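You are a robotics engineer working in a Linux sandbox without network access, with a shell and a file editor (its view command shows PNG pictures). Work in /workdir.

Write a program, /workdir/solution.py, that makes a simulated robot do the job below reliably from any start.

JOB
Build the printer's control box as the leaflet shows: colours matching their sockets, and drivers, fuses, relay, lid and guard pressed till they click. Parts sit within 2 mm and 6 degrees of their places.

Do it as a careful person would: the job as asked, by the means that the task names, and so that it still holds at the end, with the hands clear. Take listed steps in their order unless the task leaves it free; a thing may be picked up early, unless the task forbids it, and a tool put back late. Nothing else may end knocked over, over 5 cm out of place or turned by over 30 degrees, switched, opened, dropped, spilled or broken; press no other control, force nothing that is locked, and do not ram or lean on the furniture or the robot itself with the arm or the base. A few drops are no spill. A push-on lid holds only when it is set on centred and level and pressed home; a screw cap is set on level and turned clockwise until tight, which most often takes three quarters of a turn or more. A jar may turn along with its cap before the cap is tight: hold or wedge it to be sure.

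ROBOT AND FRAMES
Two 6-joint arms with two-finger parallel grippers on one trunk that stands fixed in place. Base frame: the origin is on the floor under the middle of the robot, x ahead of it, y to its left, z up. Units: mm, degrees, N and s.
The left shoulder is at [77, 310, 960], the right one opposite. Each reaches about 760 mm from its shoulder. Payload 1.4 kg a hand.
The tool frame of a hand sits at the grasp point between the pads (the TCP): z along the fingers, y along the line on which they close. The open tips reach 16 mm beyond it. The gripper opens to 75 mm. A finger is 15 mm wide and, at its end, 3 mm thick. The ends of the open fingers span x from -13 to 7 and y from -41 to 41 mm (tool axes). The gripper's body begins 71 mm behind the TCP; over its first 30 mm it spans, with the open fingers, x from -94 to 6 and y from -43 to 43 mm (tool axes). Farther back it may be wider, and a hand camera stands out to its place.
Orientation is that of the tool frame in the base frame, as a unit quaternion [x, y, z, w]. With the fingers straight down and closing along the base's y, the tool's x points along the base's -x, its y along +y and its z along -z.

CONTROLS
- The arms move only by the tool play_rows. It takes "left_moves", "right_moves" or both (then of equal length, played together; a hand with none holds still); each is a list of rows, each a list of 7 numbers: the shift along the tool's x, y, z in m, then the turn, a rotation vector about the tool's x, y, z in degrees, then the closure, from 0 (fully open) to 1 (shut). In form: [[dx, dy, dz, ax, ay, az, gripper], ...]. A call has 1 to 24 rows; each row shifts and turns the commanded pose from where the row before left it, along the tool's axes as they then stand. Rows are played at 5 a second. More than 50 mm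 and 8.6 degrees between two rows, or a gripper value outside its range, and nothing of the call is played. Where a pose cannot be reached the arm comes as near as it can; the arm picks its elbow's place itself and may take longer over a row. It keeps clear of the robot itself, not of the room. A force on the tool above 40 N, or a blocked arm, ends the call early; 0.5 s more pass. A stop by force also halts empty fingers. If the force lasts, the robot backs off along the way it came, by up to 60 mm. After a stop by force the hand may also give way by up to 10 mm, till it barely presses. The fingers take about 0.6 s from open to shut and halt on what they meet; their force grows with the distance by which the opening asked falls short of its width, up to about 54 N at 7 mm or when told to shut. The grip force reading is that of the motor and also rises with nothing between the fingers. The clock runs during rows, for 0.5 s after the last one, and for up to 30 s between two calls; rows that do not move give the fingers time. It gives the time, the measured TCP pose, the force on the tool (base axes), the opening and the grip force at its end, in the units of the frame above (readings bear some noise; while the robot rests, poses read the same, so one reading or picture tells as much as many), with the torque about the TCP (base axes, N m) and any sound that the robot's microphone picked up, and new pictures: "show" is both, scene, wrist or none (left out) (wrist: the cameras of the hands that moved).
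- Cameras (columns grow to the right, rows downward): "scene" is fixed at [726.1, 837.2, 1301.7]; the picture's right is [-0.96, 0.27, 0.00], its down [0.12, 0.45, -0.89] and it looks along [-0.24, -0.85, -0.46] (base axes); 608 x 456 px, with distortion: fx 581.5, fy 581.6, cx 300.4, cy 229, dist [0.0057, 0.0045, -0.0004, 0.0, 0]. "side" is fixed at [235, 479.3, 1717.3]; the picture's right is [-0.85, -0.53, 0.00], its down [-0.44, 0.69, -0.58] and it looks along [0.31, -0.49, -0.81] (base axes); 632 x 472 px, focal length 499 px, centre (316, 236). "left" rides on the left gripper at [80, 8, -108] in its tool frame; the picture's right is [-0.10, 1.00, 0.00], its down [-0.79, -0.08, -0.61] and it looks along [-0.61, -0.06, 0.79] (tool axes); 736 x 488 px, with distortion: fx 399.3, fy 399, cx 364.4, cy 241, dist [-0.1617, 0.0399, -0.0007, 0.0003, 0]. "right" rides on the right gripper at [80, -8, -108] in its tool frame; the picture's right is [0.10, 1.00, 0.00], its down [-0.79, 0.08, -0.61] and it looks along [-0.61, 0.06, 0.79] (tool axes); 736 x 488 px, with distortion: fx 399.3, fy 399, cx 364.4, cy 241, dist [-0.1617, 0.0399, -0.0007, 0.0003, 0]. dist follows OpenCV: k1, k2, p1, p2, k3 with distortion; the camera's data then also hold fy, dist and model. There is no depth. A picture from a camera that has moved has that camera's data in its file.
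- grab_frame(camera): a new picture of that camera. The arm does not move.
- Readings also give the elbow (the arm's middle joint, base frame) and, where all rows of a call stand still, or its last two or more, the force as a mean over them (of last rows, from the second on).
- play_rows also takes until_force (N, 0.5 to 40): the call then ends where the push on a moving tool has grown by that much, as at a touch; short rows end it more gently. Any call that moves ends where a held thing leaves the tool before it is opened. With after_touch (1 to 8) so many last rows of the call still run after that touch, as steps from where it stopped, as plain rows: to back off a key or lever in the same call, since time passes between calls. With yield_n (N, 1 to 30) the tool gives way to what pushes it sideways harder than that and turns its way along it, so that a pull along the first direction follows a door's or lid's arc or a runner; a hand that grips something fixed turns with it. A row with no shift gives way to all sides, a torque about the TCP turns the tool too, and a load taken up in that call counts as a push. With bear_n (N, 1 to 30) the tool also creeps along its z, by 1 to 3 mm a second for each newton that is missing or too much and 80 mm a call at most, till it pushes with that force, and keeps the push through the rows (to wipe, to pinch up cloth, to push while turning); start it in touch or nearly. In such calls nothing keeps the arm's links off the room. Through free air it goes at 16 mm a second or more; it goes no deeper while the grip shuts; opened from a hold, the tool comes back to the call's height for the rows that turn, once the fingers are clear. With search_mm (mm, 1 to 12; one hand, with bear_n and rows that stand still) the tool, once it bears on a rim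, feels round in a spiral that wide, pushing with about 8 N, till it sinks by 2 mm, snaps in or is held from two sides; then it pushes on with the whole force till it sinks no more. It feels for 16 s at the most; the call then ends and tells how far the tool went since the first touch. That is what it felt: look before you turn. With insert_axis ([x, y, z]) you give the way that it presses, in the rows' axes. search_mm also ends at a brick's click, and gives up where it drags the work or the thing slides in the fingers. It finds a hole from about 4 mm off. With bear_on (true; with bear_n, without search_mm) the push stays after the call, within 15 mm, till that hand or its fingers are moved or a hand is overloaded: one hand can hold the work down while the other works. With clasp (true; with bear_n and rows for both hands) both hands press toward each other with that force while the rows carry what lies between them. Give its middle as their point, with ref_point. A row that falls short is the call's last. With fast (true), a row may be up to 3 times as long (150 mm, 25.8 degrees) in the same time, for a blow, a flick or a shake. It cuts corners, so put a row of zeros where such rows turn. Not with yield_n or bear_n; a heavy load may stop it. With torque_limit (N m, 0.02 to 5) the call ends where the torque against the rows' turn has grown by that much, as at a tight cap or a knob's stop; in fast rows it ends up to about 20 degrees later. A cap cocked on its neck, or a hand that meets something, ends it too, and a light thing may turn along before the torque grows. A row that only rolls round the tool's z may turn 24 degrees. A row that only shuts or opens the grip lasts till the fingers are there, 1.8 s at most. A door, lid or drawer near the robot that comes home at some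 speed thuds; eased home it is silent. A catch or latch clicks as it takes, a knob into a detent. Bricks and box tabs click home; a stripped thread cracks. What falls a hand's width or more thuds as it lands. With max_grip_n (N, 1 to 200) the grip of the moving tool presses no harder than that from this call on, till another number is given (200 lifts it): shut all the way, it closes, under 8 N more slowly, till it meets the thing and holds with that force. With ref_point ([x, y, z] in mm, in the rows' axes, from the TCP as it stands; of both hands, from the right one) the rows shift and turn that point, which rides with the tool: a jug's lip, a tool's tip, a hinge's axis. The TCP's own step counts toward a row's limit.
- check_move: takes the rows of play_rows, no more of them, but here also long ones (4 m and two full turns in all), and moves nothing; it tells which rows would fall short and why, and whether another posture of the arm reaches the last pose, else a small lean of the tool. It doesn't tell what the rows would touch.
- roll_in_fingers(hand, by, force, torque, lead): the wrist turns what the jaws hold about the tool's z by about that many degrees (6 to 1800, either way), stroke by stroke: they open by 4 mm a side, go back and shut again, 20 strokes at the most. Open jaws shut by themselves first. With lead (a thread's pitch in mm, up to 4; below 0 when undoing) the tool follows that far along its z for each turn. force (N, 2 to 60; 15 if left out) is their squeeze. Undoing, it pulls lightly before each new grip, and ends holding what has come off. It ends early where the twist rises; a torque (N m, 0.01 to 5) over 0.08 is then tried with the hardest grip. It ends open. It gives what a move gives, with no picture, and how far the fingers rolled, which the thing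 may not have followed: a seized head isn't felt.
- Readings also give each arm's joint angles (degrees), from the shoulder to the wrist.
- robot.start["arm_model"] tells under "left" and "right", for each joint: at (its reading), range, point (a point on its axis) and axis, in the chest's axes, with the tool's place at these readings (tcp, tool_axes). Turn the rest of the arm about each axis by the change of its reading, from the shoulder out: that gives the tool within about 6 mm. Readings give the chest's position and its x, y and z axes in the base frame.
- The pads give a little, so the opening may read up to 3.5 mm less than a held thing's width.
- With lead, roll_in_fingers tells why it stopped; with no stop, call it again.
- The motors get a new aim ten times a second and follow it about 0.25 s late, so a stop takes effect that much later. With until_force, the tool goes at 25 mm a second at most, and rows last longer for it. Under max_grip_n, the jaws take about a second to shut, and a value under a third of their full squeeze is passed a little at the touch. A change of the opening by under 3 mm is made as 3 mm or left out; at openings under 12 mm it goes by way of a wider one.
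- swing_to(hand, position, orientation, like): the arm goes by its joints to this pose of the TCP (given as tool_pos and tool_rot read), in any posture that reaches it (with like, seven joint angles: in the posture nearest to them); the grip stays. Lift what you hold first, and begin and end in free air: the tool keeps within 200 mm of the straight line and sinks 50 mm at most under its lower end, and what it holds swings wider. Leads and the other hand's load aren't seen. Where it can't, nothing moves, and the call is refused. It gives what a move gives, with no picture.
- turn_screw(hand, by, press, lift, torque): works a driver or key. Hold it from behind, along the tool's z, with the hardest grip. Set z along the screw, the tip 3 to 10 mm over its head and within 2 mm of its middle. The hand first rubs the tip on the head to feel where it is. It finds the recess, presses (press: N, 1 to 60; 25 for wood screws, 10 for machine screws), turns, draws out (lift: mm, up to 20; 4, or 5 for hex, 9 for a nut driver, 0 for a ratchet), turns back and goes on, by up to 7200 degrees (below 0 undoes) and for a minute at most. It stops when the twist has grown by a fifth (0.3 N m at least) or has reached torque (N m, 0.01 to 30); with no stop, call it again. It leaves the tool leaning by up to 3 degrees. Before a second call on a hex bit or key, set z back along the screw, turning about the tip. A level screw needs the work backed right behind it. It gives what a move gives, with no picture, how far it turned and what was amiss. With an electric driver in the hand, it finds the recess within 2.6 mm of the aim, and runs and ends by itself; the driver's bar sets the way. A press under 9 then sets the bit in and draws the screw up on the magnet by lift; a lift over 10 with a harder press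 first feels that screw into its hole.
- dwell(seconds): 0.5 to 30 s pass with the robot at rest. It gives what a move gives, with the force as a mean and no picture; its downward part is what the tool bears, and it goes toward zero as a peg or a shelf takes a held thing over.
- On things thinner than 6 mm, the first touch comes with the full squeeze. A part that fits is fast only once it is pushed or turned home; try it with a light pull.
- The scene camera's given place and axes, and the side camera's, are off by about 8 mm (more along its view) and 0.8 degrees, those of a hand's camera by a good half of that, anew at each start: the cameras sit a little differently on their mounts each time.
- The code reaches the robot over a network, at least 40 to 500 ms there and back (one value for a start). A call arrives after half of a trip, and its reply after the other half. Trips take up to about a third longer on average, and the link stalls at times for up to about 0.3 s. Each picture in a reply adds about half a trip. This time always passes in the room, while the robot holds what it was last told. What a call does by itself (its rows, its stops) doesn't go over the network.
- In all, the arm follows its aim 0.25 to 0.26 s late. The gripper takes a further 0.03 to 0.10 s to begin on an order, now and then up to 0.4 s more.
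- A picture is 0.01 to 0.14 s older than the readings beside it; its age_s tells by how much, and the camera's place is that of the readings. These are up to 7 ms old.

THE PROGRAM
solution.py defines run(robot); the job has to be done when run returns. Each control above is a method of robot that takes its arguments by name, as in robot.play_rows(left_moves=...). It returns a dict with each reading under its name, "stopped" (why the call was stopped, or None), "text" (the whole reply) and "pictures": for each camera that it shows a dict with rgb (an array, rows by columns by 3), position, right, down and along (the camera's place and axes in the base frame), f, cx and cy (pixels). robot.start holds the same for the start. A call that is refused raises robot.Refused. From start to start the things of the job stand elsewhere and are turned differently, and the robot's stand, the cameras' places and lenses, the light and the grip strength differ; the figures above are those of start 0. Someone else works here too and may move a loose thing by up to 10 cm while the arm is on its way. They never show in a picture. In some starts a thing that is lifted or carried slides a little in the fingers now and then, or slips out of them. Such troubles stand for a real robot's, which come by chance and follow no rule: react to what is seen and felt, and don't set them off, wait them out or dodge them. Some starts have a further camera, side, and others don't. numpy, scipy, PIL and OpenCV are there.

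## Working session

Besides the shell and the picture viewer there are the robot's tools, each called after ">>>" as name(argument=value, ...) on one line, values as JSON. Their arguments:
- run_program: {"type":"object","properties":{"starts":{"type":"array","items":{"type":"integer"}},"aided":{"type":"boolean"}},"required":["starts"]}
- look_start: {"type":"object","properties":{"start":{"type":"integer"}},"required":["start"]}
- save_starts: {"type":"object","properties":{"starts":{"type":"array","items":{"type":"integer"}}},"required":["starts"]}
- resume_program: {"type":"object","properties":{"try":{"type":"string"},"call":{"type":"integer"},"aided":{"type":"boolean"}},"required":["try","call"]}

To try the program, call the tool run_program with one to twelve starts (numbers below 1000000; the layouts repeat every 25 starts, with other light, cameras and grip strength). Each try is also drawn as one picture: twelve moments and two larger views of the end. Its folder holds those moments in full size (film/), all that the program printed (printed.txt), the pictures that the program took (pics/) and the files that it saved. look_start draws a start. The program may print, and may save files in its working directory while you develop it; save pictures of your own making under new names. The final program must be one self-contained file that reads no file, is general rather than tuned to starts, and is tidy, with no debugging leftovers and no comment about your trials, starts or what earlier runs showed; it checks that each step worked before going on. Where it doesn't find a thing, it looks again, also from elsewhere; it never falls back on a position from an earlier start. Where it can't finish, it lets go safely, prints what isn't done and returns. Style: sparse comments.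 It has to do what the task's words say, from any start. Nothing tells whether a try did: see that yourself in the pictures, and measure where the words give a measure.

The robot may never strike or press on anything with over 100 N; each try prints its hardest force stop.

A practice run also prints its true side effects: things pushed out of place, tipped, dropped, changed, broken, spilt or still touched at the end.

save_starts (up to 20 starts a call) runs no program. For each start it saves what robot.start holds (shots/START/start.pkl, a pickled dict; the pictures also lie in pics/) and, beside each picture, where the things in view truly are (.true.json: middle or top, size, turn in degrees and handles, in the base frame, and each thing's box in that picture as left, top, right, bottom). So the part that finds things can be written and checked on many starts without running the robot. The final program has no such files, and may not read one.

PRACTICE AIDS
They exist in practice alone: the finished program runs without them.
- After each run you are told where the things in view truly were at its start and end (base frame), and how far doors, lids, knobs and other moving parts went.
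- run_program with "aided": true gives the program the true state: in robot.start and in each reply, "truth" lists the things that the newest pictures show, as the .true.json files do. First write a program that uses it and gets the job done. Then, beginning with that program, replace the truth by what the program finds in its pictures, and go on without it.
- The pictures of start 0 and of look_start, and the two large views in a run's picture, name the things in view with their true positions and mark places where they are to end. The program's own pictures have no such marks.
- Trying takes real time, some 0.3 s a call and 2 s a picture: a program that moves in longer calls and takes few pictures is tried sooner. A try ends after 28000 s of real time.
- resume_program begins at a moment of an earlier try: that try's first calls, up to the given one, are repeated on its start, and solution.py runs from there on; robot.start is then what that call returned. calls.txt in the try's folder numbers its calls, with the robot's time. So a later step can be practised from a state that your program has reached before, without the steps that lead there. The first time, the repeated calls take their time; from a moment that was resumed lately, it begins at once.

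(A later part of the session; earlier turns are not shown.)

>>> run_program(starts=[236,237,238,239,240,241,242,243,244,245,246,247])

```text
start 236: the program ran to its end; ended at 1092 s after 496 calls; force stops 0; side effects: none; picture: runs/064_start236/film.png
truly, at the start (base frame, mm): controller case middle [456.0, 36.0, 761.0], turned -151.0 degrees; main board middle [466.0, 247.0, 765.0], turned -94.0 degrees; case fan middle [451.0, -318.0, 759.0], turned -32.0 degrees; stepper driver middle [442.0, 390.0, 765.0], turned -94.0 degrees; stepper driver middle [438.0, 348.0, 765.0], turned -94.0 degrees; stepper driver middle [506.0, 385.0, 765.0], turned -94.0 degrees; stepper driver middle [503.0, 343.0, 765.0], turned -94.0 degrees; blade fuse middle [445.0, 437.0, 764.0], turned -94.0 degrees; blade fuse middle [510.0, 432.0, 764.0], turned -94.0 degrees; relay middle [546.0, -375.0, 762.0], turned 132.0 degrees; case lid middle [433.0, -141.0, 781.0], turned -41.0 degrees; fan guard middle [512.0, -272.0, 758.0], turned -87.0 degrees; board tray middle [467.0, 325.0, 755.0], turned -94.0 degrees; red lead middle [483.0, -470.0, 752.0]; green lead middle [483.0, -538.0, 752.0]; lid tray middle [470.0, -236.0, 754.0], turned -87.0 degrees
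truly, at the end (base frame, mm): controller case middle [417.0, 37.0, 761.0], turned -96.0 degrees; main board middle [416.0, 36.0, 772.0], turned -96.0 degrees; case fan middle [416.0, 37.0, 811.0], turned -96.0 degrees; stepper driver middle [441.0, 70.0, 776.0], turned -96.0 degrees; stepper driver middle [436.0, 22.0, 776.0], turned -96.0 degrees; stepper driver middle [438.0, 46.0, 776.0], turned -96.0 degrees; stepper driver middle [434.0, -2.0, 776.0], turned -96.0 degrees; blade fuse middle [401.0, 76.0, 774.0], turned -96.0 degrees; blade fuse middle [399.0, 58.0, 774.0], turned -96.0 degrees; relay middle [393.0, 7.0, 776.0], turned -96.0 degrees; case lid middle [417.0, 37.0, 795.0], turned -96.0 degrees; fan guard middle [417.0, 37.0, 821.0], turned -96.0 degrees; red lead middle [483.0, -470.0, 752.0]; board tray middle [467.0, 325.0, 755.0], turned -94.0 degrees; green lead middle [483.0, -538.0, 752.0]; lid tray middle [470.0, -236.0, 754.0], turned -87.0 degrees
truly, parts that move: brass insert slides from 0 (shut) to 3 (open) mm: 0 at the start, 0 to 0 on the way, 0 at the end
Again with the fan: the right arm was stopped: stopped in row 11 (right hand): the held thing left the tool; the commanded pose is now the measured one.
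The control box is built.

start 237: the program ran to its end; ended at 933 s after 395 calls; force stops 0; side effects: none; picture: runs/064_start237/film.png
truly, at the start (base frame, mm): controller case middle [526.0, -32.0, 761.0], turned 159.0 degrees; main board middle [412.0, 206.0, 765.0], turned -96.0 degrees; case fan middle [435.0, -322.0, 759.0], turned -110.0 degrees; stepper driver middle [390.0, 348.0, 765.0], turned -96.0 degrees; stepper driver middle [386.0, 307.0, 765.0], turned -96.0 degrees; stepper driver middle [455.0, 342.0, 765.0], turned -96.0 degrees; stepper driver middle [451.0, 300.0, 765.0], turned -96.0 degrees; blade fuse middle [395.0, 396.0, 764.0], turned -96.0 degrees; blade fuse middle [460.0, 390.0, 764.0], turned -96.0 degrees; relay middle [472.0, -422.0, 762.0], turned -6.0 degrees; case lid middle [417.0, -209.0, 781.0], turned -88.0 degrees; fan guard middle [396.0, -421.0, 758.0], turned -169.0 degrees; board tray middle [414.0, 284.0, 755.0], turned -96.0 degrees; lid tray middle [416.0, -287.0, 754.0], turned -88.0 degrees; brass insert middle [580.0, 340.0, 772.0], slid to 0.0 (shut 0.0, open 3.0); sensor block middle [580.0, 340.0, 761.0], turned -82.0 degrees
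truly, at the end (base frame, mm): controller case middle [365.0, -14.0, 761.0], turned -96.0 degrees; main board middle [365.0, -14.0, 772.0], turned -96.0 degrees; case fan middle [365.0, -14.0, 811.0], turned -96.0 degrees; stepper driver middle [384.0, -28.0, 776.0], turned -96.0 degrees; stepper driver middle [382.0, -52.0, 776.0], turned -96.0 degrees; stepper driver middle [389.0, 20.0, 776.0], turned -96.0 degrees; stepper driver middle [387.0, -4.0, 776.0], turned -96.0 degrees; blade fuse middle [348.0, 26.0, 774.0], turned -96.0 degrees; blade fuse middle [347.0, 8.0, 774.0], turned -97.0 degrees; relay middle [341.0, -43.0, 776.0], turned -96.0 degrees; case lid middle [365.0, -14.0, 795.0], turned -96.0 degrees; fan guard middle [365.0, -14.0, 821.0], turned -6.0 degrees; lid tray middle [416.0, -287.0, 754.0], turned -88.0 degrees; board tray middle [414.0, 284.0, 755.0], turned -96.0 degrees; red lead middle [433.0, -520.0, 752.0]; green lead middle [433.0, -588.0, 752.0]
truly, parts that move: brass insert slides from 0 (shut) to 3 (open) mm: 0 at the start, 0 to 0 on the way, 0 at the end; cell charger test button slides from 0 (shut) to 3 (open) mm: -0 at the start, -0 to -0 on the way, -0 at the end
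The control box is built.

start 238: the program ran to its end; ended at 1057 s after 406 calls; force stops 0; side effects: none; picture: runs/064_start238/film.png
truly, at the start (base frame, mm): controller case middle [519.0, -11.0, 761.0], turned -16.0 degrees; main board middle [466.0, 160.0, 765.0], turned -89.0 degrees; case fan middle [468.0, -369.0, 759.0], turned -43.0 degrees; stepper driver middle [429.0, 299.0, 765.0], turned -89.0 degrees; stepper driver middle [430.0, 257.0, 765.0], turned -89.0 degrees; stepper driver middle [494.0, 300.0, 765.0], turned -89.0 degrees; stepper driver middle [495.0, 258.0, 765.0], turned -89.0 degrees; blade fuse middle [429.0, 347.0, 764.0], turned -89.0 degrees; blade fuse middle [494.0, 348.0, 764.0], turned -89.0 degrees; relay middle [429.0, -421.0, 762.0], turned 131.0 degrees; case lid middle [483.0, -171.0, 781.0], turned -176.0 degrees; fan guard middle [505.0, -308.0, 758.0], turned -91.0 degrees; lid tray middle [466.0, -270.0, 754.0], turned -91.0 degrees; board tray middle [460.0, 238.0, 755.0], turned -89.0 degrees; soldering iron middle [725.0, -240.0, 789.0], turned -90.0 degrees; battery cell middle [610.0, 490.0, 759.0], turned 0.0 degrees
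truly, at the end (base frame, mm): controller case middle [402.0, -7.0, 761.0], turned -90.0 degrees; main board middle [402.0, -7.0, 772.0], turned -90.0 degrees; case fan middle [402.0, -7.0, 811.0], turned 0.0 degrees; stepper driver middle [423.0, -19.0, 776.0], turned -90.0 degrees; stepper driver middle [422.0, 6.0, 776.0], turned -90.0 degrees; stepper driver middle [423.0, -43.0, 776.0], turned -90.0 degrees; stepper driver middle [422.0, 30.0, 776.0], turned -90.0 degrees; blade fuse middle [382.0, 31.0, 774.0], turned -90.0 degrees; blade fuse middle [382.0, 13.0, 774.0], turned -90.0 degrees; relay middle [382.0, -39.0, 776.0], turned -90.0 degrees; case lid middle [402.0, -7.0, 795.0], turned 90.0 degrees; fan guard middle [402.0, -7.0, 821.0], turned 1.0 degrees; lid tray middle [465.0, -270.0, 754.0], turned -91.0 degrees; board tray middle [459.0, 238.0, 755.0], turned -89.0 degrees; red lead middle [483.0, -520.0, 752.0]; green lead middle [483.0, -588.0, 752.0]
truly, parts that move: brass insert slides from 0 (shut) to 3 (open) mm: 0 at the start, 0 to 0 on the way, 0 at the end
The control box is built.

start 239: the program ran to its end; ended at 1019 s after 378 calls; force stops 0; side effects: none; picture: runs/064_start239/film.png
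truly, at the start (base frame, mm): controller case middle [418.0, -34.0, 761.0], turned 155.0 degrees; main board middle [425.0, 158.0, 765.0], turned -83.0 degrees; case fan middle [388.0, -439.0, 759.0], turned -101.0 degrees; stepper driver middle [374.0, 293.0, 765.0], turned -83.0 degrees; stepper driver middle [379.0, 251.0, 765.0], turned -83.0 degrees; stepper driver middle [438.0, 300.0, 765.0], turned -83.0 degrees; stepper driver middle [443.0, 259.0, 765.0], turned -83.0 degrees; blade fuse middle [368.0, 340.0, 764.0], turned -83.0 degrees; blade fuse middle [433.0, 348.0, 764.0], turned -83.0 degrees; relay middle [550.0, -520.0, 761.0], turned -97.0 degrees; case lid middle [435.0, -232.0, 781.0], turned -159.0 degrees; fan guard middle [396.0, -348.0, 758.0], turned 124.0 degrees; board tray middle [411.0, 235.0, 755.0], turned -83.0 degrees; lid tray middle [415.0, -327.0, 754.0], turned -88.0 degrees; brass insert middle [580.0, 290.0, 772.0], slid to 0.0 (shut 0.0, open 3.0); sensor block middle [580.0, 290.0, 761.0], turned -82.0 degrees
truly, at the end (base frame, mm): controller case middle [354.0, -17.0, 761.0], turned -89.0 degrees; main board middle [354.0, -17.0, 772.0], turned -89.0 degrees; case fan middle [354.0, -17.0, 811.0], turned -89.0 degrees; stepper driver middle [376.0, -52.0, 776.0], turned -89.0 degrees; stepper driver middle [375.0, -4.0, 776.0], turned -89.0 degrees; stepper driver middle [375.0, -28.0, 776.0], turned -89.0 degrees; stepper driver middle [375.0, 20.0, 776.0], turned -89.0 degrees; blade fuse middle [334.0, 21.0, 774.0], turned -89.0 degrees; blade fuse middle [334.0, 3.0, 774.0], turned -90.0 degrees; case lid middle [354.0, -17.0, 795.0], turned -89.0 degrees; fan guard middle [354.0, -17.0, 821.0], turned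 -179.0 degrees; lid tray middle [415.0, -327.0, 754.0], turned -88.0 degrees; board tray middle [411.0, 235.0, 755.0], turned -83.0 degrees; red lead middle [433.0, -570.0, 752.0]; green lead middle [433.0, -638.0, 752.0]; red plug middle [524.0, -553.0, 755.0], turned 1.0 degrees
truly, parts that move: brass insert slides from 0 (shut) to 3 (open) mm: 0 at the start, 0 to 0 on the way, 0 at the end; insert press knob slides from 0 (shut) to 75 (open) mm: -0 at the start, -0 to -0 on the way, -0 at the end; cell charger test button slides from 0 (shut) to 3 (open) mm: -0 at the start, -0 to -0 on the way, -0 at the end; test fan turns from 0 (shut) to 360 (open) degrees: 0 at the start, 0 to 0 on the way, 0 at the end
The control box is built.

start 240: the program ran to its end; ended at 1047 s after 387 calls; force stops 0; side effects: none; picture: runs/064_start240/film.png
truly, at the start (base frame, mm): controller case middle [545.0, 95.0, 761.0], turned -173.0 degrees; main board middle [453.0, 290.0, 765.0], turned -92.0 degrees; case fan middle [422.0, -363.0, 755.0], turned 30.0 degrees; stepper driver middle [422.0, 431.0, 765.0], turned -92.0 degrees; stepper driver middle [421.0, 389.0, 765.0], turned -92.0 degrees; stepper driver middle [487.0, 429.0, 765.0], turned -92.0 degrees; stepper driver middle [486.0, 387.0, 765.0], turned -92.0 degrees; blade fuse middle [424.0, 479.0, 764.0], turned -92.0 degrees; blade fuse middle [489.0, 477.0, 764.0], turned -92.0 degrees; relay middle [420.0, -319.0, 758.0], turned 78.0 degrees; case lid middle [470.0, -65.0, 781.0], turned -90.0 degrees; fan guard middle [496.0, -211.0, 758.0], turned 135.0 degrees; red lead middle [483.0, -420.0, 752.0]; green lead middle [483.0, -488.0, 752.0]; blue lead middle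 [483.0, -556.0, 752.0]; red plug middle [574.0, -403.0, 755.0], turned 1.0 degrees
truly, at the end (base frame, mm): controller case middle [398.0, 100.0, 761.0], turned -89.0 degrees; main board middle [397.0, 100.0, 772.0], turned -89.0 degrees; case fan middle [398.0, 100.0, 811.0], turned -179.0 degrees; stepper driver middle [418.0, 113.0, 776.0], turned -89.0 degrees; stepper driver middle [419.0, 65.0, 776.0], turned -89.0 degrees; stepper driver middle [418.0, 137.0, 776.0], turned -89.0 degrees; stepper driver middle [419.0, 89.0, 776.0], turned -89.0 degrees; blade fuse middle [377.0, 138.0, 774.0], turned -88.0 degrees; blade fuse middle [377.0, 120.0, 774.0], turned -89.0 degrees; relay middle [378.0, 68.0, 776.0], turned -89.0 degrees; case lid middle [398.0, 100.0, 795.0], turned -89.0 degrees; fan guard middle [398.0, 100.0, 821.0], turned -179.0 degrees; board tray middle [450.0, 368.0, 755.0], turned -92.0 degrees; red lead middle [483.0, -420.0, 752.0]; green lead middle [483.0, -488.0, 752.0]; blue lead middle [483.0, -556.0, 752.0]
truly, parts that move: brass insert slides from 0 (shut) to 3 (open) mm: 0 at the start, 0 to 0 on the way, 0 at the end
The control box is built.

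start 241: the program ran to its end; ended at 1102 s after 470 calls; force stops 1, the hardest at 40 N; side effects: none; picture: runs/064_start241/film.png
truly, at the start (base frame, mm): controller case middle [531.0, -108.0, 761.0], turned 86.0 degrees; main board middle [509.0, 107.0, 765.0], turned -89.0 degrees; case fan middle [474.0, -432.0, 759.0], turned -90.0 degrees; stepper driver middle [471.0, 246.0, 765.0], turned -89.0 degrees; stepper driver middle [472.0, 204.0, 765.0], turned -89.0 degrees; stepper driver middle [536.0, 247.0, 765.0], turned -89.0 degrees; stepper driver middle [537.0, 205.0, 765.0], turned -89.0 degrees; blade fuse middle [470.0, 294.0, 764.0], turned -89.0 degrees; blade fuse middle [535.0, 295.0, 764.0], turned -89.0 degrees; relay middle [520.0, -408.0, 762.0], turned 55.0 degrees; case lid middle [519.0, -316.0, 781.0], turned -90.0 degrees; fan guard middle [459.0, -501.0, 758.0], turned -148.0 degrees; lid tray middle [514.0, -394.0, 754.0], turned -90.0 degrees; board tray middle [502.0, 185.0, 755.0], turned -89.0 degrees
truly, at the end (base frame, mm): controller case middle [452.0, -54.0, 761.0], turned -92.0 degrees; main board middle [452.0, -54.0, 772.0], turned -91.0 degrees; case fan middle [452.0, -54.0, 811.0], turned -2.0 degrees; stepper driver middle [473.0, -67.0, 776.0], turned -91.0 degrees; stepper driver middle [473.0, -91.0, 776.0], turned -92.0 degrees; stepper driver middle [473.0, -43.0, 776.0], turned -91.0 degrees; stepper driver middle [474.0, -19.0, 776.0], turned -92.0 degrees; blade fuse middle [433.0, -16.0, 774.0], turned -91.0 degrees; blade fuse middle [433.0, -34.0, 774.0], turned -91.0 degrees; relay middle [432.0, -86.0, 776.0], turned 88.0 degrees; case lid middle [452.0, -54.0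, 795.0], turned -92.0 degrees; fan guard middle [452.0, -54.0, 821.0], turned -92.0 degrees; lid tray middle [514.0, -394.0, 754.0], turned -90.0 degrees; board tray middle [502.0, 185.0, 755.0], turned -89.0 degrees; red lead middle [533.0, -620.0, 752.0]; battery cell middle [660.0, 390.0, 759.0], turned 0.0 degrees
truly, parts that move: brass insert slides from 0 (shut) to 3 (open) mm: 0 at the start, 0 to 0 on the way, 0 at the end; test fan turns from 0 (shut) to 360 (open) degrees: 0 at the start, 0 to 0 on the way, 0 at the end
The control box is built.

start 242: the program ran to its end; ended at 1130 s after 415 calls; force stops 0; side effects: none; picture: runs/064_start242/film.png
truly, at the start (base frame, mm): controller case middle [463.0, 45.0, 761.0], turned 28.0 degrees; main board middle [399.0, 254.0, 765.0], turned -91.0 degrees; case fan middle [379.0, -340.0, 759.0], turned -110.0 degrees; stepper driver middle [365.0, 394.0, 765.0], turned -91.0 degrees; stepper driver middle [365.0, 352.0, 765.0], turned -91.0 degrees; stepper driver middle [430.0, 394.0, 765.0], turned -91.0 degrees; stepper driver middle [430.0, 352.0, 765.0], turned -91.0 degrees; blade fuse middle [366.0, 442.0, 764.0], turned -91.0 degrees; blade fuse middle [431.0, 441.0, 764.0], turned -91.0 degrees; relay middle [363.0, -285.0, 762.0], turned -163.0 degrees; case lid middle [446.0, -158.0, 781.0], turned -19.0 degrees; fan guard middle [469.0, -275.0, 758.0], turned 87.0 degrees; board tray middle [395.0, 332.0, 755.0], turned -91.0 degrees; lid tray middle [422.0, -227.0, 754.0], turned -90.0 degrees; brass insert middle [580.0, 390.0, 772.0], slid to 0.0 (shut 0.0, open 3.0); sensor block middle [580.0, 390.0, 761.0], turned -82.0 degrees
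truly, at the end (base frame, mm): controller case middle [357.0, 29.0, 761.0], turned -98.0 degrees; main board middle [357.0, 29.0, 772.0], turned -98.0 degrees; case fan middle [357.0, 29.0, 811.0], turned -8.0 degrees; stepper driver middle [376.0, 14.0, 776.0], turned -98.0 degrees; stepper driver middle [373.0, -10.0, 776.0], turned -98.0 degrees; stepper driver middle [383.0, 62.0, 776.0], turned -98.0 degrees; stepper driver middle [379.0, 38.0, 776.0], turned -97.0 degrees; blade fuse middle [342.0, 69.0, 774.0], turned -98.0 degrees; blade fuse middle [340.0, 52.0, 774.0], turned -98.0 degrees; relay middle [333.0, 0.0, 776.0], turned 82.0 degrees; case lid middle [357.0, 29.0, 795.0], turned -98.0 degrees; fan guard middle [357.0, 29.0, 821.0], turned 172.0 degrees; board tray middle [395.0, 332.0, 755.0], turned -90.0 degrees; red lead middle [433.0, -470.0, 752.0]; green lead middle [433.0, -538.0, 752.0]; lid tray middle [422.0, -227.0, 754.0], turned -90.0 degrees
truly, parts that move: brass insert slides from 0 (shut) to 3 (open) mm: 0 at the start, 0 to 0 on the way, 0 at the end; test fan turns from 0 (shut) to 360 (open) degrees: 0 at the start, 0 to 0 on the way, 0 at the end
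The control box is built.

start 243: the program ran to its end; ended at 890 s after 363 calls; force stops 0; side effects: none; picture: runs/064_start243/film.png
truly, at the start (base frame, mm): controller case middle [600.0, -7.0, 761.0], turned -13.0 degrees; main board middle [532.0, 196.0, 765.0], turned -87.0 degrees; case fan middle [501.0, -399.0, 759.0], turned 105.0 degrees; stepper driver middle [490.0, 334.0, 765.0], turned -87.0 degrees; stepper driver middle [492.0, 292.0, 765.0], turned -87.0 degrees; stepper driver middle [555.0, 337.0, 765.0], turned -87.0 degrees; stepper driver middle [557.0, 295.0, 765.0], turned -87.0 degrees; blade fuse middle [488.0, 382.0, 764.0], turned -87.0 degrees; blade fuse middle [553.0, 385.0, 764.0], turned -87.0 degrees; relay middle [594.0, -464.0, 758.0], turned 117.0 degrees; case lid middle [527.0, -170.0, 781.0], turned 171.0 degrees; fan guard middle [543.0, -321.0, 758.0], turned 72.0 degrees; lid tray middle [524.0, -262.0, 754.0], turned -90.0 degrees; board tray middle [523.0, 274.0, 755.0], turned -87.0 degrees
truly, at the end (base frame, mm): controller case middle [468.0, 28.0, 761.0], turned -91.0 degrees; main board middle [468.0, 28.0, 772.0], turned -90.0 degrees; case fan middle [467.0, 27.0, 811.0], turned 179.0 degrees; stepper driver middle [489.0, 64.0, 776.0], turned -90.0 degrees; stepper driver middle [488.0, 40.0, 776.0], turned -90.0 degrees; stepper driver middle [489.0, 16.0, 776.0], turned -90.0 degrees; stepper driver middle [489.0, -8.0, 776.0], turned -90.0 degrees; blade fuse middle [448.0, 66.0, 774.0], turned -90.0 degrees; blade fuse middle [448.0, 48.0, 774.0], turned -90.0 degrees; relay middle [448.0, -4.0, 776.0], turned 89.0 degrees; case lid middle [468.0, 28.0, 795.0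], turned 89.0 degrees; fan guard middle [468.0, 28.0, 821.0], turned 89.0 degrees; lid tray middle [524.0, -262.0, 754.0], turned -90.0 degrees; board tray middle [523.0, 273.0, 755.0], turned -87.0 degrees; red lead middle [533.0, -520.0, 752.0]; green lead middle [533.0, -588.0, 752.0]
truly, parts that move: brass insert slides from 0 (shut) to 3 (open) mm: 0 at the start, 0 to 0 on the way, 0 at the end
The control box is built.

start 244: the program ran to its end; ended at 1021 s after 425 calls; force stops 0; side effects: none; picture: runs/064_start244/film.png
truly, at the start (base frame, mm): controller case middle [493.0, -100.0, 761.0], turned -89.0 degrees; main board middle [423.0, 89.0, 765.0], turned -94.0 degrees; case fan middle [363.0, -431.0, 759.0], turned 120.0 degrees; stepper driver middle [398.0, 231.0, 765.0], turned -94.0 degrees; stepper driver middle [395.0, 189.0, 765.0], turned -94.0 degrees; stepper driver middle [463.0, 227.0, 765.0], turned -94.0 degrees; stepper driver middle [460.0, 185.0, 765.0], turned -94.0 degrees; blade fuse middle [401.0, 279.0, 764.0], turned -94.0 degrees; blade fuse middle [466.0, 274.0, 764.0], turned -94.0 degrees; relay middle [402.0, -504.0, 762.0], turned -94.0 degrees; case lid middle [426.0, -277.0, 781.0], turned -92.0 degrees; fan guard middle [481.0, -489.0, 758.0], turned -17.0 degrees; lid tray middle [419.0, -354.0, 754.0], turned -92.0 degrees; battery cell middle [560.0, 390.0, 759.0], turned 0.0 degrees; battery cell middle [570.0, 425.0, 759.0], turned 0.0 degrees; board tray middle [424.0, 167.0, 755.0], turned -94.0 degrees
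truly, at the end (base frame, mm): controller case middle [370.0, -72.0, 761.0], turned -98.0 degrees; main board middle [370.0, -71.0, 772.0], turned -97.0 degrees; case fan middle [370.0, -72.0, 811.0], turned 173.0 degrees; stepper driver middle [389.0, -86.0, 776.0], turned -97.0 degrees; stepper driver middle [387.0, -110.0, 776.0], turned -97.0 degrees; stepper driver middle [392.0, -62.0, 776.0], turned -97.0 degrees; stepper driver middle [396.0, -39.0, 776.0], turned -97.0 degrees; blade fuse middle [355.0, -31.0, 774.0], turned -97.0 degrees; blade fuse middle [353.0, -49.0, 774.0], turned -97.0 degrees; relay middle [346.0, -101.0, 776.0], turned -97.0 degrees; case lid middle [370.0, -72.0, 795.0], turned -97.0 degrees; fan guard middle [370.0, -72.0, 821.0], turned -7.0 degrees; lid tray middle [419.0, -355.0, 754.0], turned -92.0 degrees; board tray middle [424.0, 168.0, 755.0], turned -94.0 degrees; red lead middle [433.0, -620.0, 752.0]; battery cell middle [560.0, 390.0, 759.0], turned 0.0 degrees
truly, parts that move: brass insert slides from 0 (shut) to 3 (open) mm: 0 at the start, 0 to 0 on the way, 0 at the end; test fan turns from 0 (shut) to 360 (open) degrees: 0 at the start, 0 to 0 on the way, 0 at the end; cell charger test button slides from 0 (shut) to 3 (open) mm: -0 at the start, -0 to -0 on the way, -0 at the end
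Again with the relay: the relay is not where it was.
The control box is built.

start 245: the program ran to its end; ended at 1072 s after 424 calls; force stops 1, the hardest at 40 N; side effects: none; picture: runs/064_start245/film.png
truly, at the start (base frame, mm): controller case middle [506.0, 56.0, 761.0], turned 158.0 degrees; main board middle [430.0, 250.0, 765.0], turned -87.0 degrees; case fan middle [415.0, -333.0, 759.0], turned 97.0 degrees; stepper driver middle [387.0, 388.0, 765.0], turned -87.0 degrees; stepper driver middle [389.0, 346.0, 765.0], turned -87.0 degrees; stepper driver middle [452.0, 392.0, 765.0], turned -87.0 degrees; stepper driver middle [454.0, 350.0, 765.0], turned -87.0 degrees; blade fuse middle [384.0, 436.0, 764.0], turned -87.0 degrees; blade fuse middle [449.0, 440.0, 764.0], turned -87.0 degrees; relay middle [428.0, -249.0, 762.0], turned -140.0 degrees; case lid middle [430.0, -120.0, 781.0], turned -91.0 degrees; fan guard middle [492.0, -242.0, 758.0], turned 149.0 degrees; red lead middle [433.0, -470.0, 752.0]; green lead middle [433.0, -538.0, 752.0]; board tray middle [420.0, 328.0, 755.0], turned -87.0 degrees; red plug middle [524.0, -453.0, 755.0], turned 1.0 degrees
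truly, at the end (base frame, mm): controller case middle [362.0, 51.0, 761.0], turned -91.0 degrees; main board middle [362.0, 51.0, 772.0], turned -90.0 degrees; case fan middle [362.0, 51.0, 811.0], turned -1.0 degrees; stepper driver middle [383.0, 39.0, 776.0], turned -90.0 degrees; stepper driver middle [383.0, 15.0, 776.0], turned -90.0 degrees; stepper driver middle [383.0, 87.0, 776.0], turned -91.0 degrees; stepper driver middle [383.0, 63.0, 776.0], turned -90.0 degrees; blade fuse middle [342.0, 90.0, 774.0], turned -90.0 degrees; blade fuse middle [343.0, 72.0, 774.0], turned -91.0 degrees; relay middle [342.0, 20.0, 776.0], turned 89.0 degrees; case lid middle [362.0, 51.0, 795.0], turned -91.0 degrees; fan guard middle [362.0, 51.0, 821.0], turned 179.0 degrees; board tray middle [420.0, 328.0, 755.0], turned -86.0 degrees; red lead middle [433.0, -470.0, 752.0]; green lead middle [433.0, -538.0, 752.0]; lid tray middle [423.0, -198.0, 754.0], turned -91.0 degrees
truly, parts that move: brass insert slides from 0 (shut) to 3 (open) mm: 0 at the start, 0 to 0 on the way, 0 at the end; test fan turns from 0 (shut) to 360 (open) degrees: 0 at the start, 0 to 0 on the way, 0 at the end
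Again with the board: the case is not where it was.
The control box is built.

start 246: the program ran to its end; ended at 966 s after 393 calls; force stops 1, the hardest at 40 N; side effects: none; picture: runs/064_start246/film.png
truly, at the start (base frame, mm): controller case middle [438.0, 4.0, 761.0], turned 96.0 degrees; main board middle [443.0, 222.0, 765.0], turned -89.0 degrees; case fan middle [363.0, -398.0, 759.0], turned 142.0 degrees; stepper driver middle [407.0, 361.0, 765.0], turned -89.0 degrees; stepper driver middle [407.0, 319.0, 765.0], turned -89.0 degrees; stepper driver middle [472.0, 362.0, 765.0], turned -89.0 degrees; stepper driver middle [472.0, 320.0, 765.0], turned -89.0 degrees; blade fuse middle [406.0, 409.0, 764.0], turned -89.0 degrees; blade fuse middle [471.0, 410.0, 764.0], turned -89.0 degrees; relay middle [529.0, -366.0, 758.0], turned 84.0 degrees; case lid middle [381.0, -226.0, 781.0], turned -78.0 degrees; fan guard middle [434.0, -377.0, 758.0], turned -24.0 degrees; board tray middle [437.0, 300.0, 755.0], turned -89.0 degrees; red lead middle [433.0, -520.0, 752.0]; green lead middle [433.0, -588.0, 752.0]; lid tray middle [400.0, -265.0, 754.0], turned -91.0 degrees
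truly, at the end (base frame, mm): controller case middle [382.0, 16.0, 761.0], turned -114.0 degrees; main board middle [381.0, 16.0, 772.0], turned -114.0 degrees; case fan middle [382.0, 16.0, 811.0], turned 156.0 degrees; stepper driver middle [405.0, 19.0, 776.0], turned -115.0 degrees; stepper driver middle [386.0, -25.0, 776.0], turned -114.0 degrees; stepper driver middle [415.0, 41.0, 776.0], turned -114.0 degrees; stepper driver middle [395.0, -3.0, 776.0], turned -114.0 degrees; blade fuse middle [379.0, 59.0, 774.0], turned -114.0 degrees; blade fuse middle [371.0, 43.0, 774.0], turned -114.0 degrees; relay middle [350.0, -5.0, 776.0], turned 66.0 degrees; case lid middle [382.0, 16.0, 795.0], turned -114.0 degrees; fan guard middle [382.0, 16.0, 821.0], turned -24.0 degrees; board tray middle [437.0, 300.0, 755.0], turned -89.0 degrees; lid tray middle [400.0, -265.0, 754.0], turned -91.0 degrees; red lead middle [433.0, -520.0, 752.0]; green lead middle [433.0, -588.0, 752.0]
truly, parts that move: brass insert slides from 0 (shut) to 3 (open) mm: 0 at the start, 0 to 0 on the way, 0 at the end
Again with the relay: the relay is not where it was.
The control box is built.

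start 247: the program ran to its end; ended at 1032 s after 426 calls; force stops 0; side effects: none; picture: runs/064_start247/film.png
truly, at the start (base frame, mm): controller case middle [623.0, 58.0, 761.0], turned 72.0 degrees; main board middle [501.0, 260.0, 765.0], turned -89.0 degrees; case fan middle [461.0, -336.0, 759.0], turned 78.0 degrees; stepper driver middle [465.0, 400.0, 765.0], turned -89.0 degrees; stepper driver middle [465.0, 358.0, 765.0], turned -89.0 degrees; stepper driver middle [530.0, 400.0, 765.0], turned -89.0 degrees; stepper driver middle [530.0, 358.0, 765.0], turned -89.0 degrees; blade fuse middle [464.0, 447.0, 764.0], turned -89.0 degrees; blade fuse middle [529.0, 448.0, 764.0], turned -89.0 degrees; relay middle [496.0, -391.0, 758.0], turned -177.0 degrees; case lid middle [525.0, -214.0, 781.0], turned 7.0 degrees; fan guard middle [556.0, -322.0, 758.0], turned 52.0 degrees; red lead middle [533.0, -470.0, 752.0]; green lead middle [533.0, -538.0, 752.0]; board tray middle [495.0, 338.0, 755.0], turned -89.0 degrees; blue lead middle [533.0, -606.0, 752.0]
truly, at the end (base frame, mm): controller case middle [446.0, 27.0, 761.0], turned -91.0 degrees; main board middle [446.0, 27.0, 772.0], turned -91.0 degrees; case fan middle [445.0, 27.0, 811.0], turned 89.0 degrees; stepper driver middle [467.0, 62.0, 776.0], turned -91.0 degrees; stepper driver middle [467.0, 38.0, 776.0], turned -91.0 degrees; stepper driver middle [466.0, 14.0, 776.0], turned -91.0 degrees; stepper driver middle [466.0, -10.0, 776.0], turned -91.0 degrees; blade fuse middle [427.0, 65.0, 774.0], turned -91.0 degrees; blade fuse middle [426.0, 47.0, 774.0], turned -91.0 degrees; relay middle [425.0, -5.0, 776.0], turned 89.0 degrees;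 case lid middle [446.0, 27.0, 795.0], turned 89.0 degrees; fan guard middle [446.0, 27.0, 821.0], turned 89.0 degrees; board tray middle [495.0, 338.0, 755.0], turned -89.0 degrees; red lead middle [533.0, -470.0, 752.0]; green lead middle [533.0, -538.0, 752.0]; lid tray middle [518.0, -215.0, 754.0], turned -90.0 degrees
truly, parts that move: brass insert slides from 0 (shut) to 3 (open) mm: 0 at the start, 0 to 0 on the way, 0 at the end
The control box is built.
```

```bash
cd /workdir && ls runs/064_start239 runs/064_start239/film && ls runs/064_start239/pics | wc -l && cat runs/064_start239/printed.txt && grep -n -i click runs/064_start239/calls.txt | head -20; tail -5 runs/064_start239/calls.txt
```

```text
runs/064_start239:
calls.txt
film
film.png
pics
printed.txt
solution.py

runs/064_start239/film:
00_0s.png
01_32s.png
02_81s.png
03_128s.png
04_161s.png
05_247s.png
06_317s.png
07_442s.png
08_544s.png
09_678s.png
10_939s.png
11_1019s.png
278
The control box is built.
374 1006.1 s play_rows
375 1007.7 s play_rows
376 1011.0 s play_rows
377 1016.9 s play_rows
378 1018.5 s play_rows
```

View /workdir/runs/064_start239/film.png

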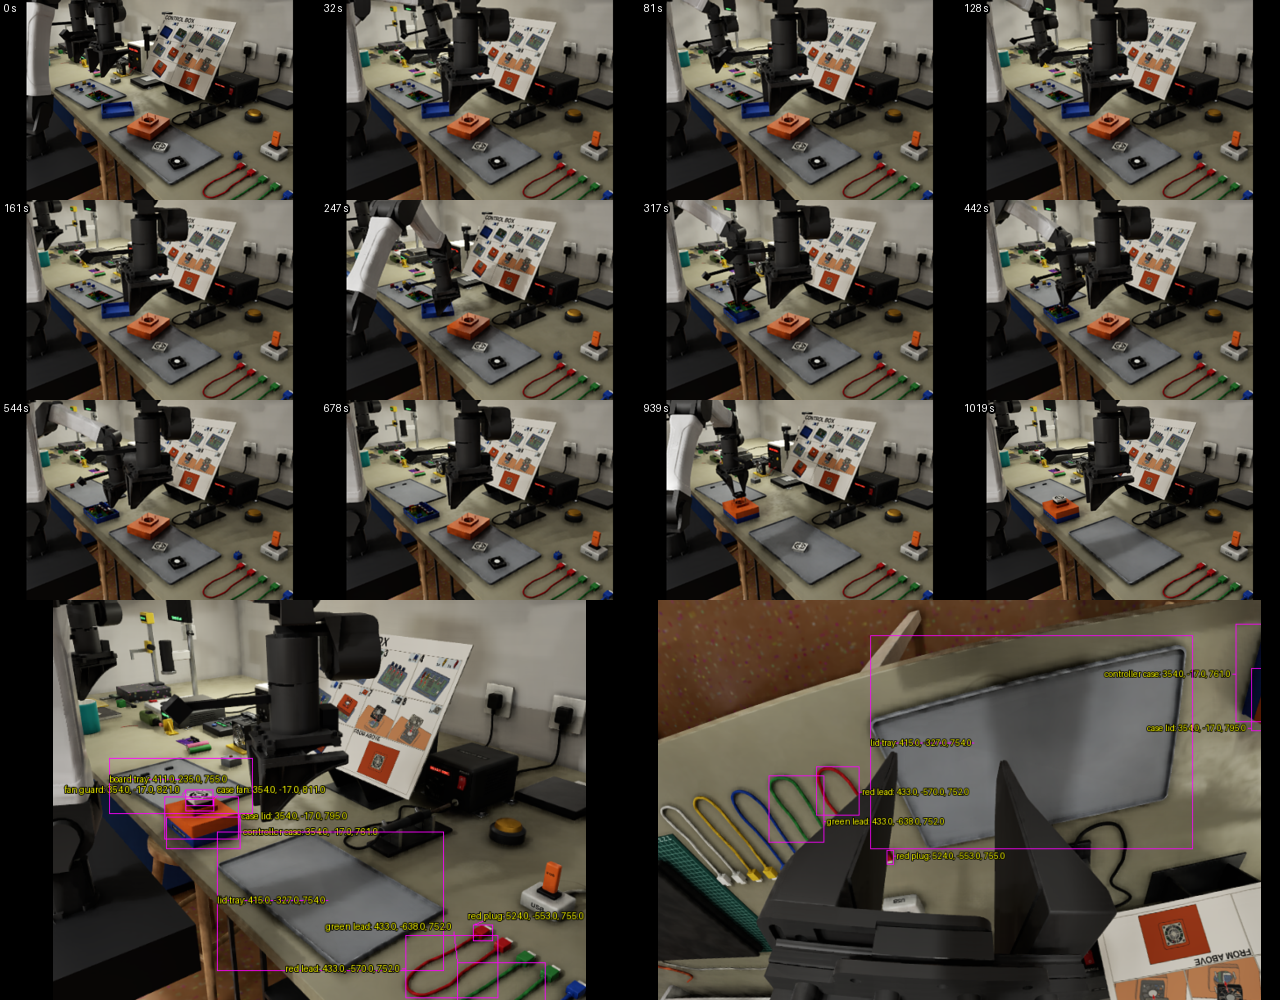

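```bash
cd /workdir && ls runs/064_start239/pics | grep png | tr '\n' ' '; cat dev/pp.py
```

```text
000_left.png 000_right.png 000_scene.png 000_side.png 005_left.png 006_left.png 008_left.png 010_left.png 017_right.png 018_right.png 024_left.png 026_left.png 028_left.png 030_left.png 032_left.png 034_left.png 035_left.png 037_left.png 041_left.png 042_left.png 044_left.png 048_right.png 052_left.png 053_left.png 055_left.png 059_right.png 060_right.png 061_right.png 063_right.png 064_right.png 067_right.png 068_right.png 069_right.png 075_right.png 077_right.png 088_right.png 093_left.png 094_left.png 096_left.png 100_left.png 101_left.png 102_left.png 104_left.png 111_left.png 118_left.png 119_left.png 120_left.png 121_left.png 126_left.png 127_left.png 128_left.png 133_left.png 141_left.png 142_left.png 144_left.png 145_left.png 149_left.png 150_left.png 151_left.png 158_left.png 168_left.png 169_left.png 170_left.png 171_left.png 175_left.png 177_left.png 178_left.png 187_left.png 191_left.png 199_left.png 200_left.png 201_left.png 203_left.png 209_left.png 211_left.png 212_left.png 219_left.png 227_left.png 229_left.png 230_left.png 232_left.png 236_left.png 237_left.png 238_left.png 241_left.png 250_left.png 251_left.png 252_left.png 253_left.png 260_left.png 262_left.png 263_left.png 266_left.png 275_left.png 280_right.png 281_right.png 282_right.png 290_right.png 292_right.png 299_right.png 300_right.png 301_right.png 302_right.png 310_right.png 313_right.png 319_right.png 321_right.png 322_right.png 323_right.png 328_right.png 330_right.png 331_right.png 336_right.png 346_right.png 347_right.png 348_right.png 350_right.png 355_right.png 356_right.png 357_right.png 358_right.png 363_right.png 373_right.png 375_right.png 376_right.png 377_right.png 385_right.png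 387_right.png 388_right.png 393_right.png 401_right.png 402_right.png 403_right.png 404_right.png 411_right.png 412_right.png 414_right.png 419_right.png 425_right.png import sys,cv2,numpy as np,glob
exec(open('/workdir/dev/show.py').read())
d=glob.glob('/workdir/runs/%s*'%sys.argv[1])[0];ns=sys.argv[2].split(',');s=float(sys.argv[3]) if len(sys.argv)>3 else .6
ims=[np.ascontiguousarray(cv2.imread(glob.glob(f'{d}/pics/{int(n):03d}_*.png')[0])[::-1,::-1]) for n in ns]
sheet(ims,4 if s<.7 else 3 if s<1 else 2,'/workdir/v/a.png',s,label=ns)
```

```bash
cd /workdir && rm -f v/a.png && python dev/pp.py 064_start239 275,280,282,290,292,299,300,302,310,313,319,321,322,323,328,330 .5
```

```text
(no output)
```

View /workdir/v/a.png

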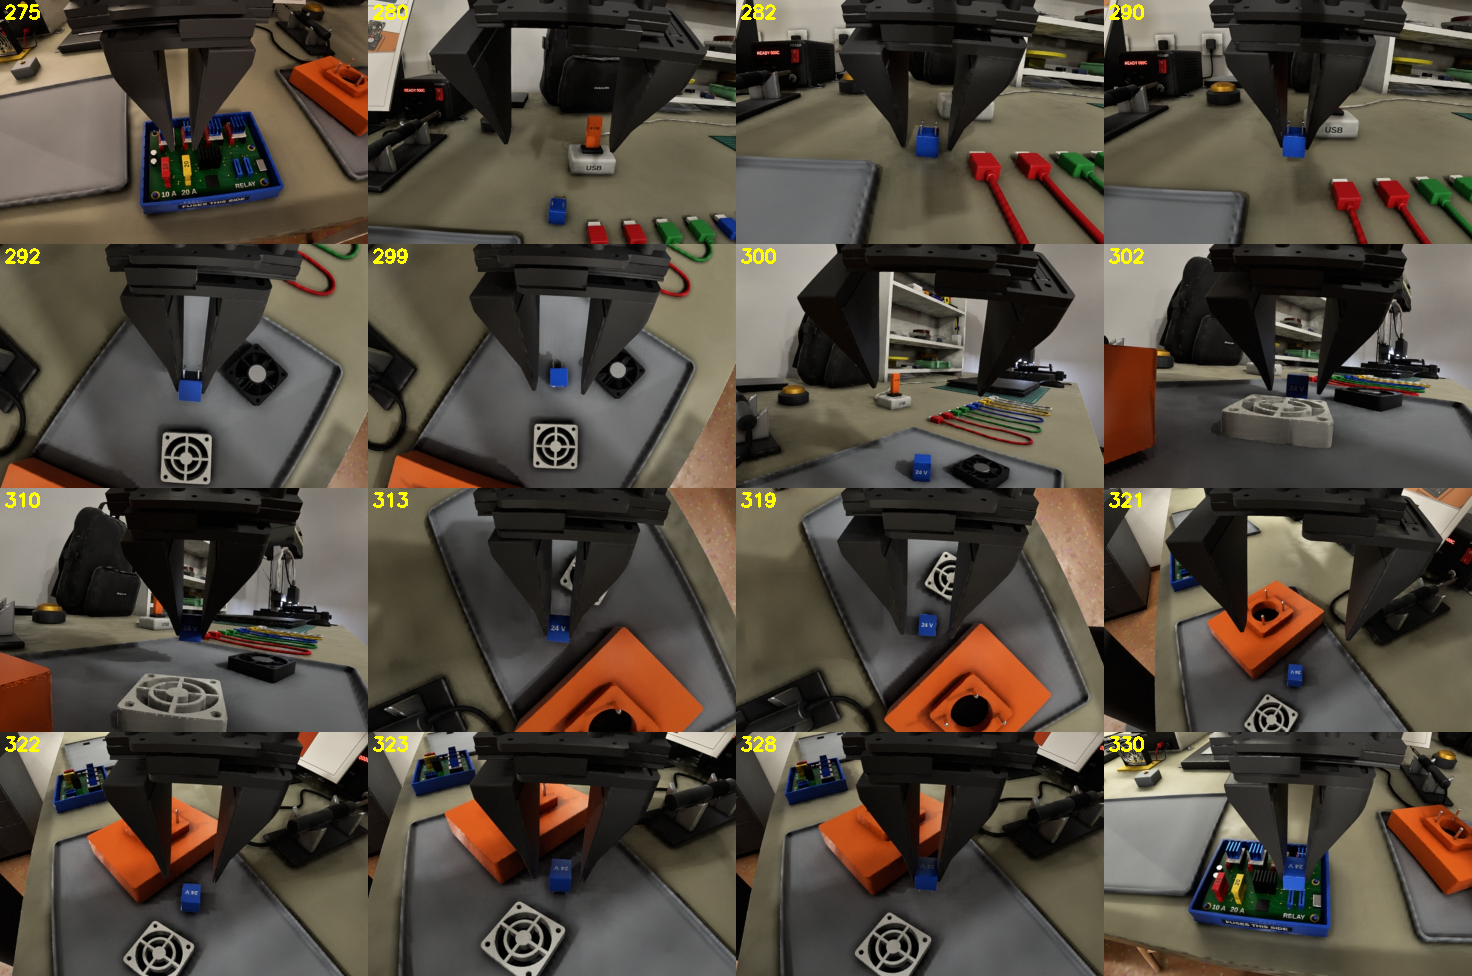

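```bash
cd /workdir && rm -f v/a.png && python dev/pp.py 064_start239 336,346,355,356 1
```

```text
(no output)
```

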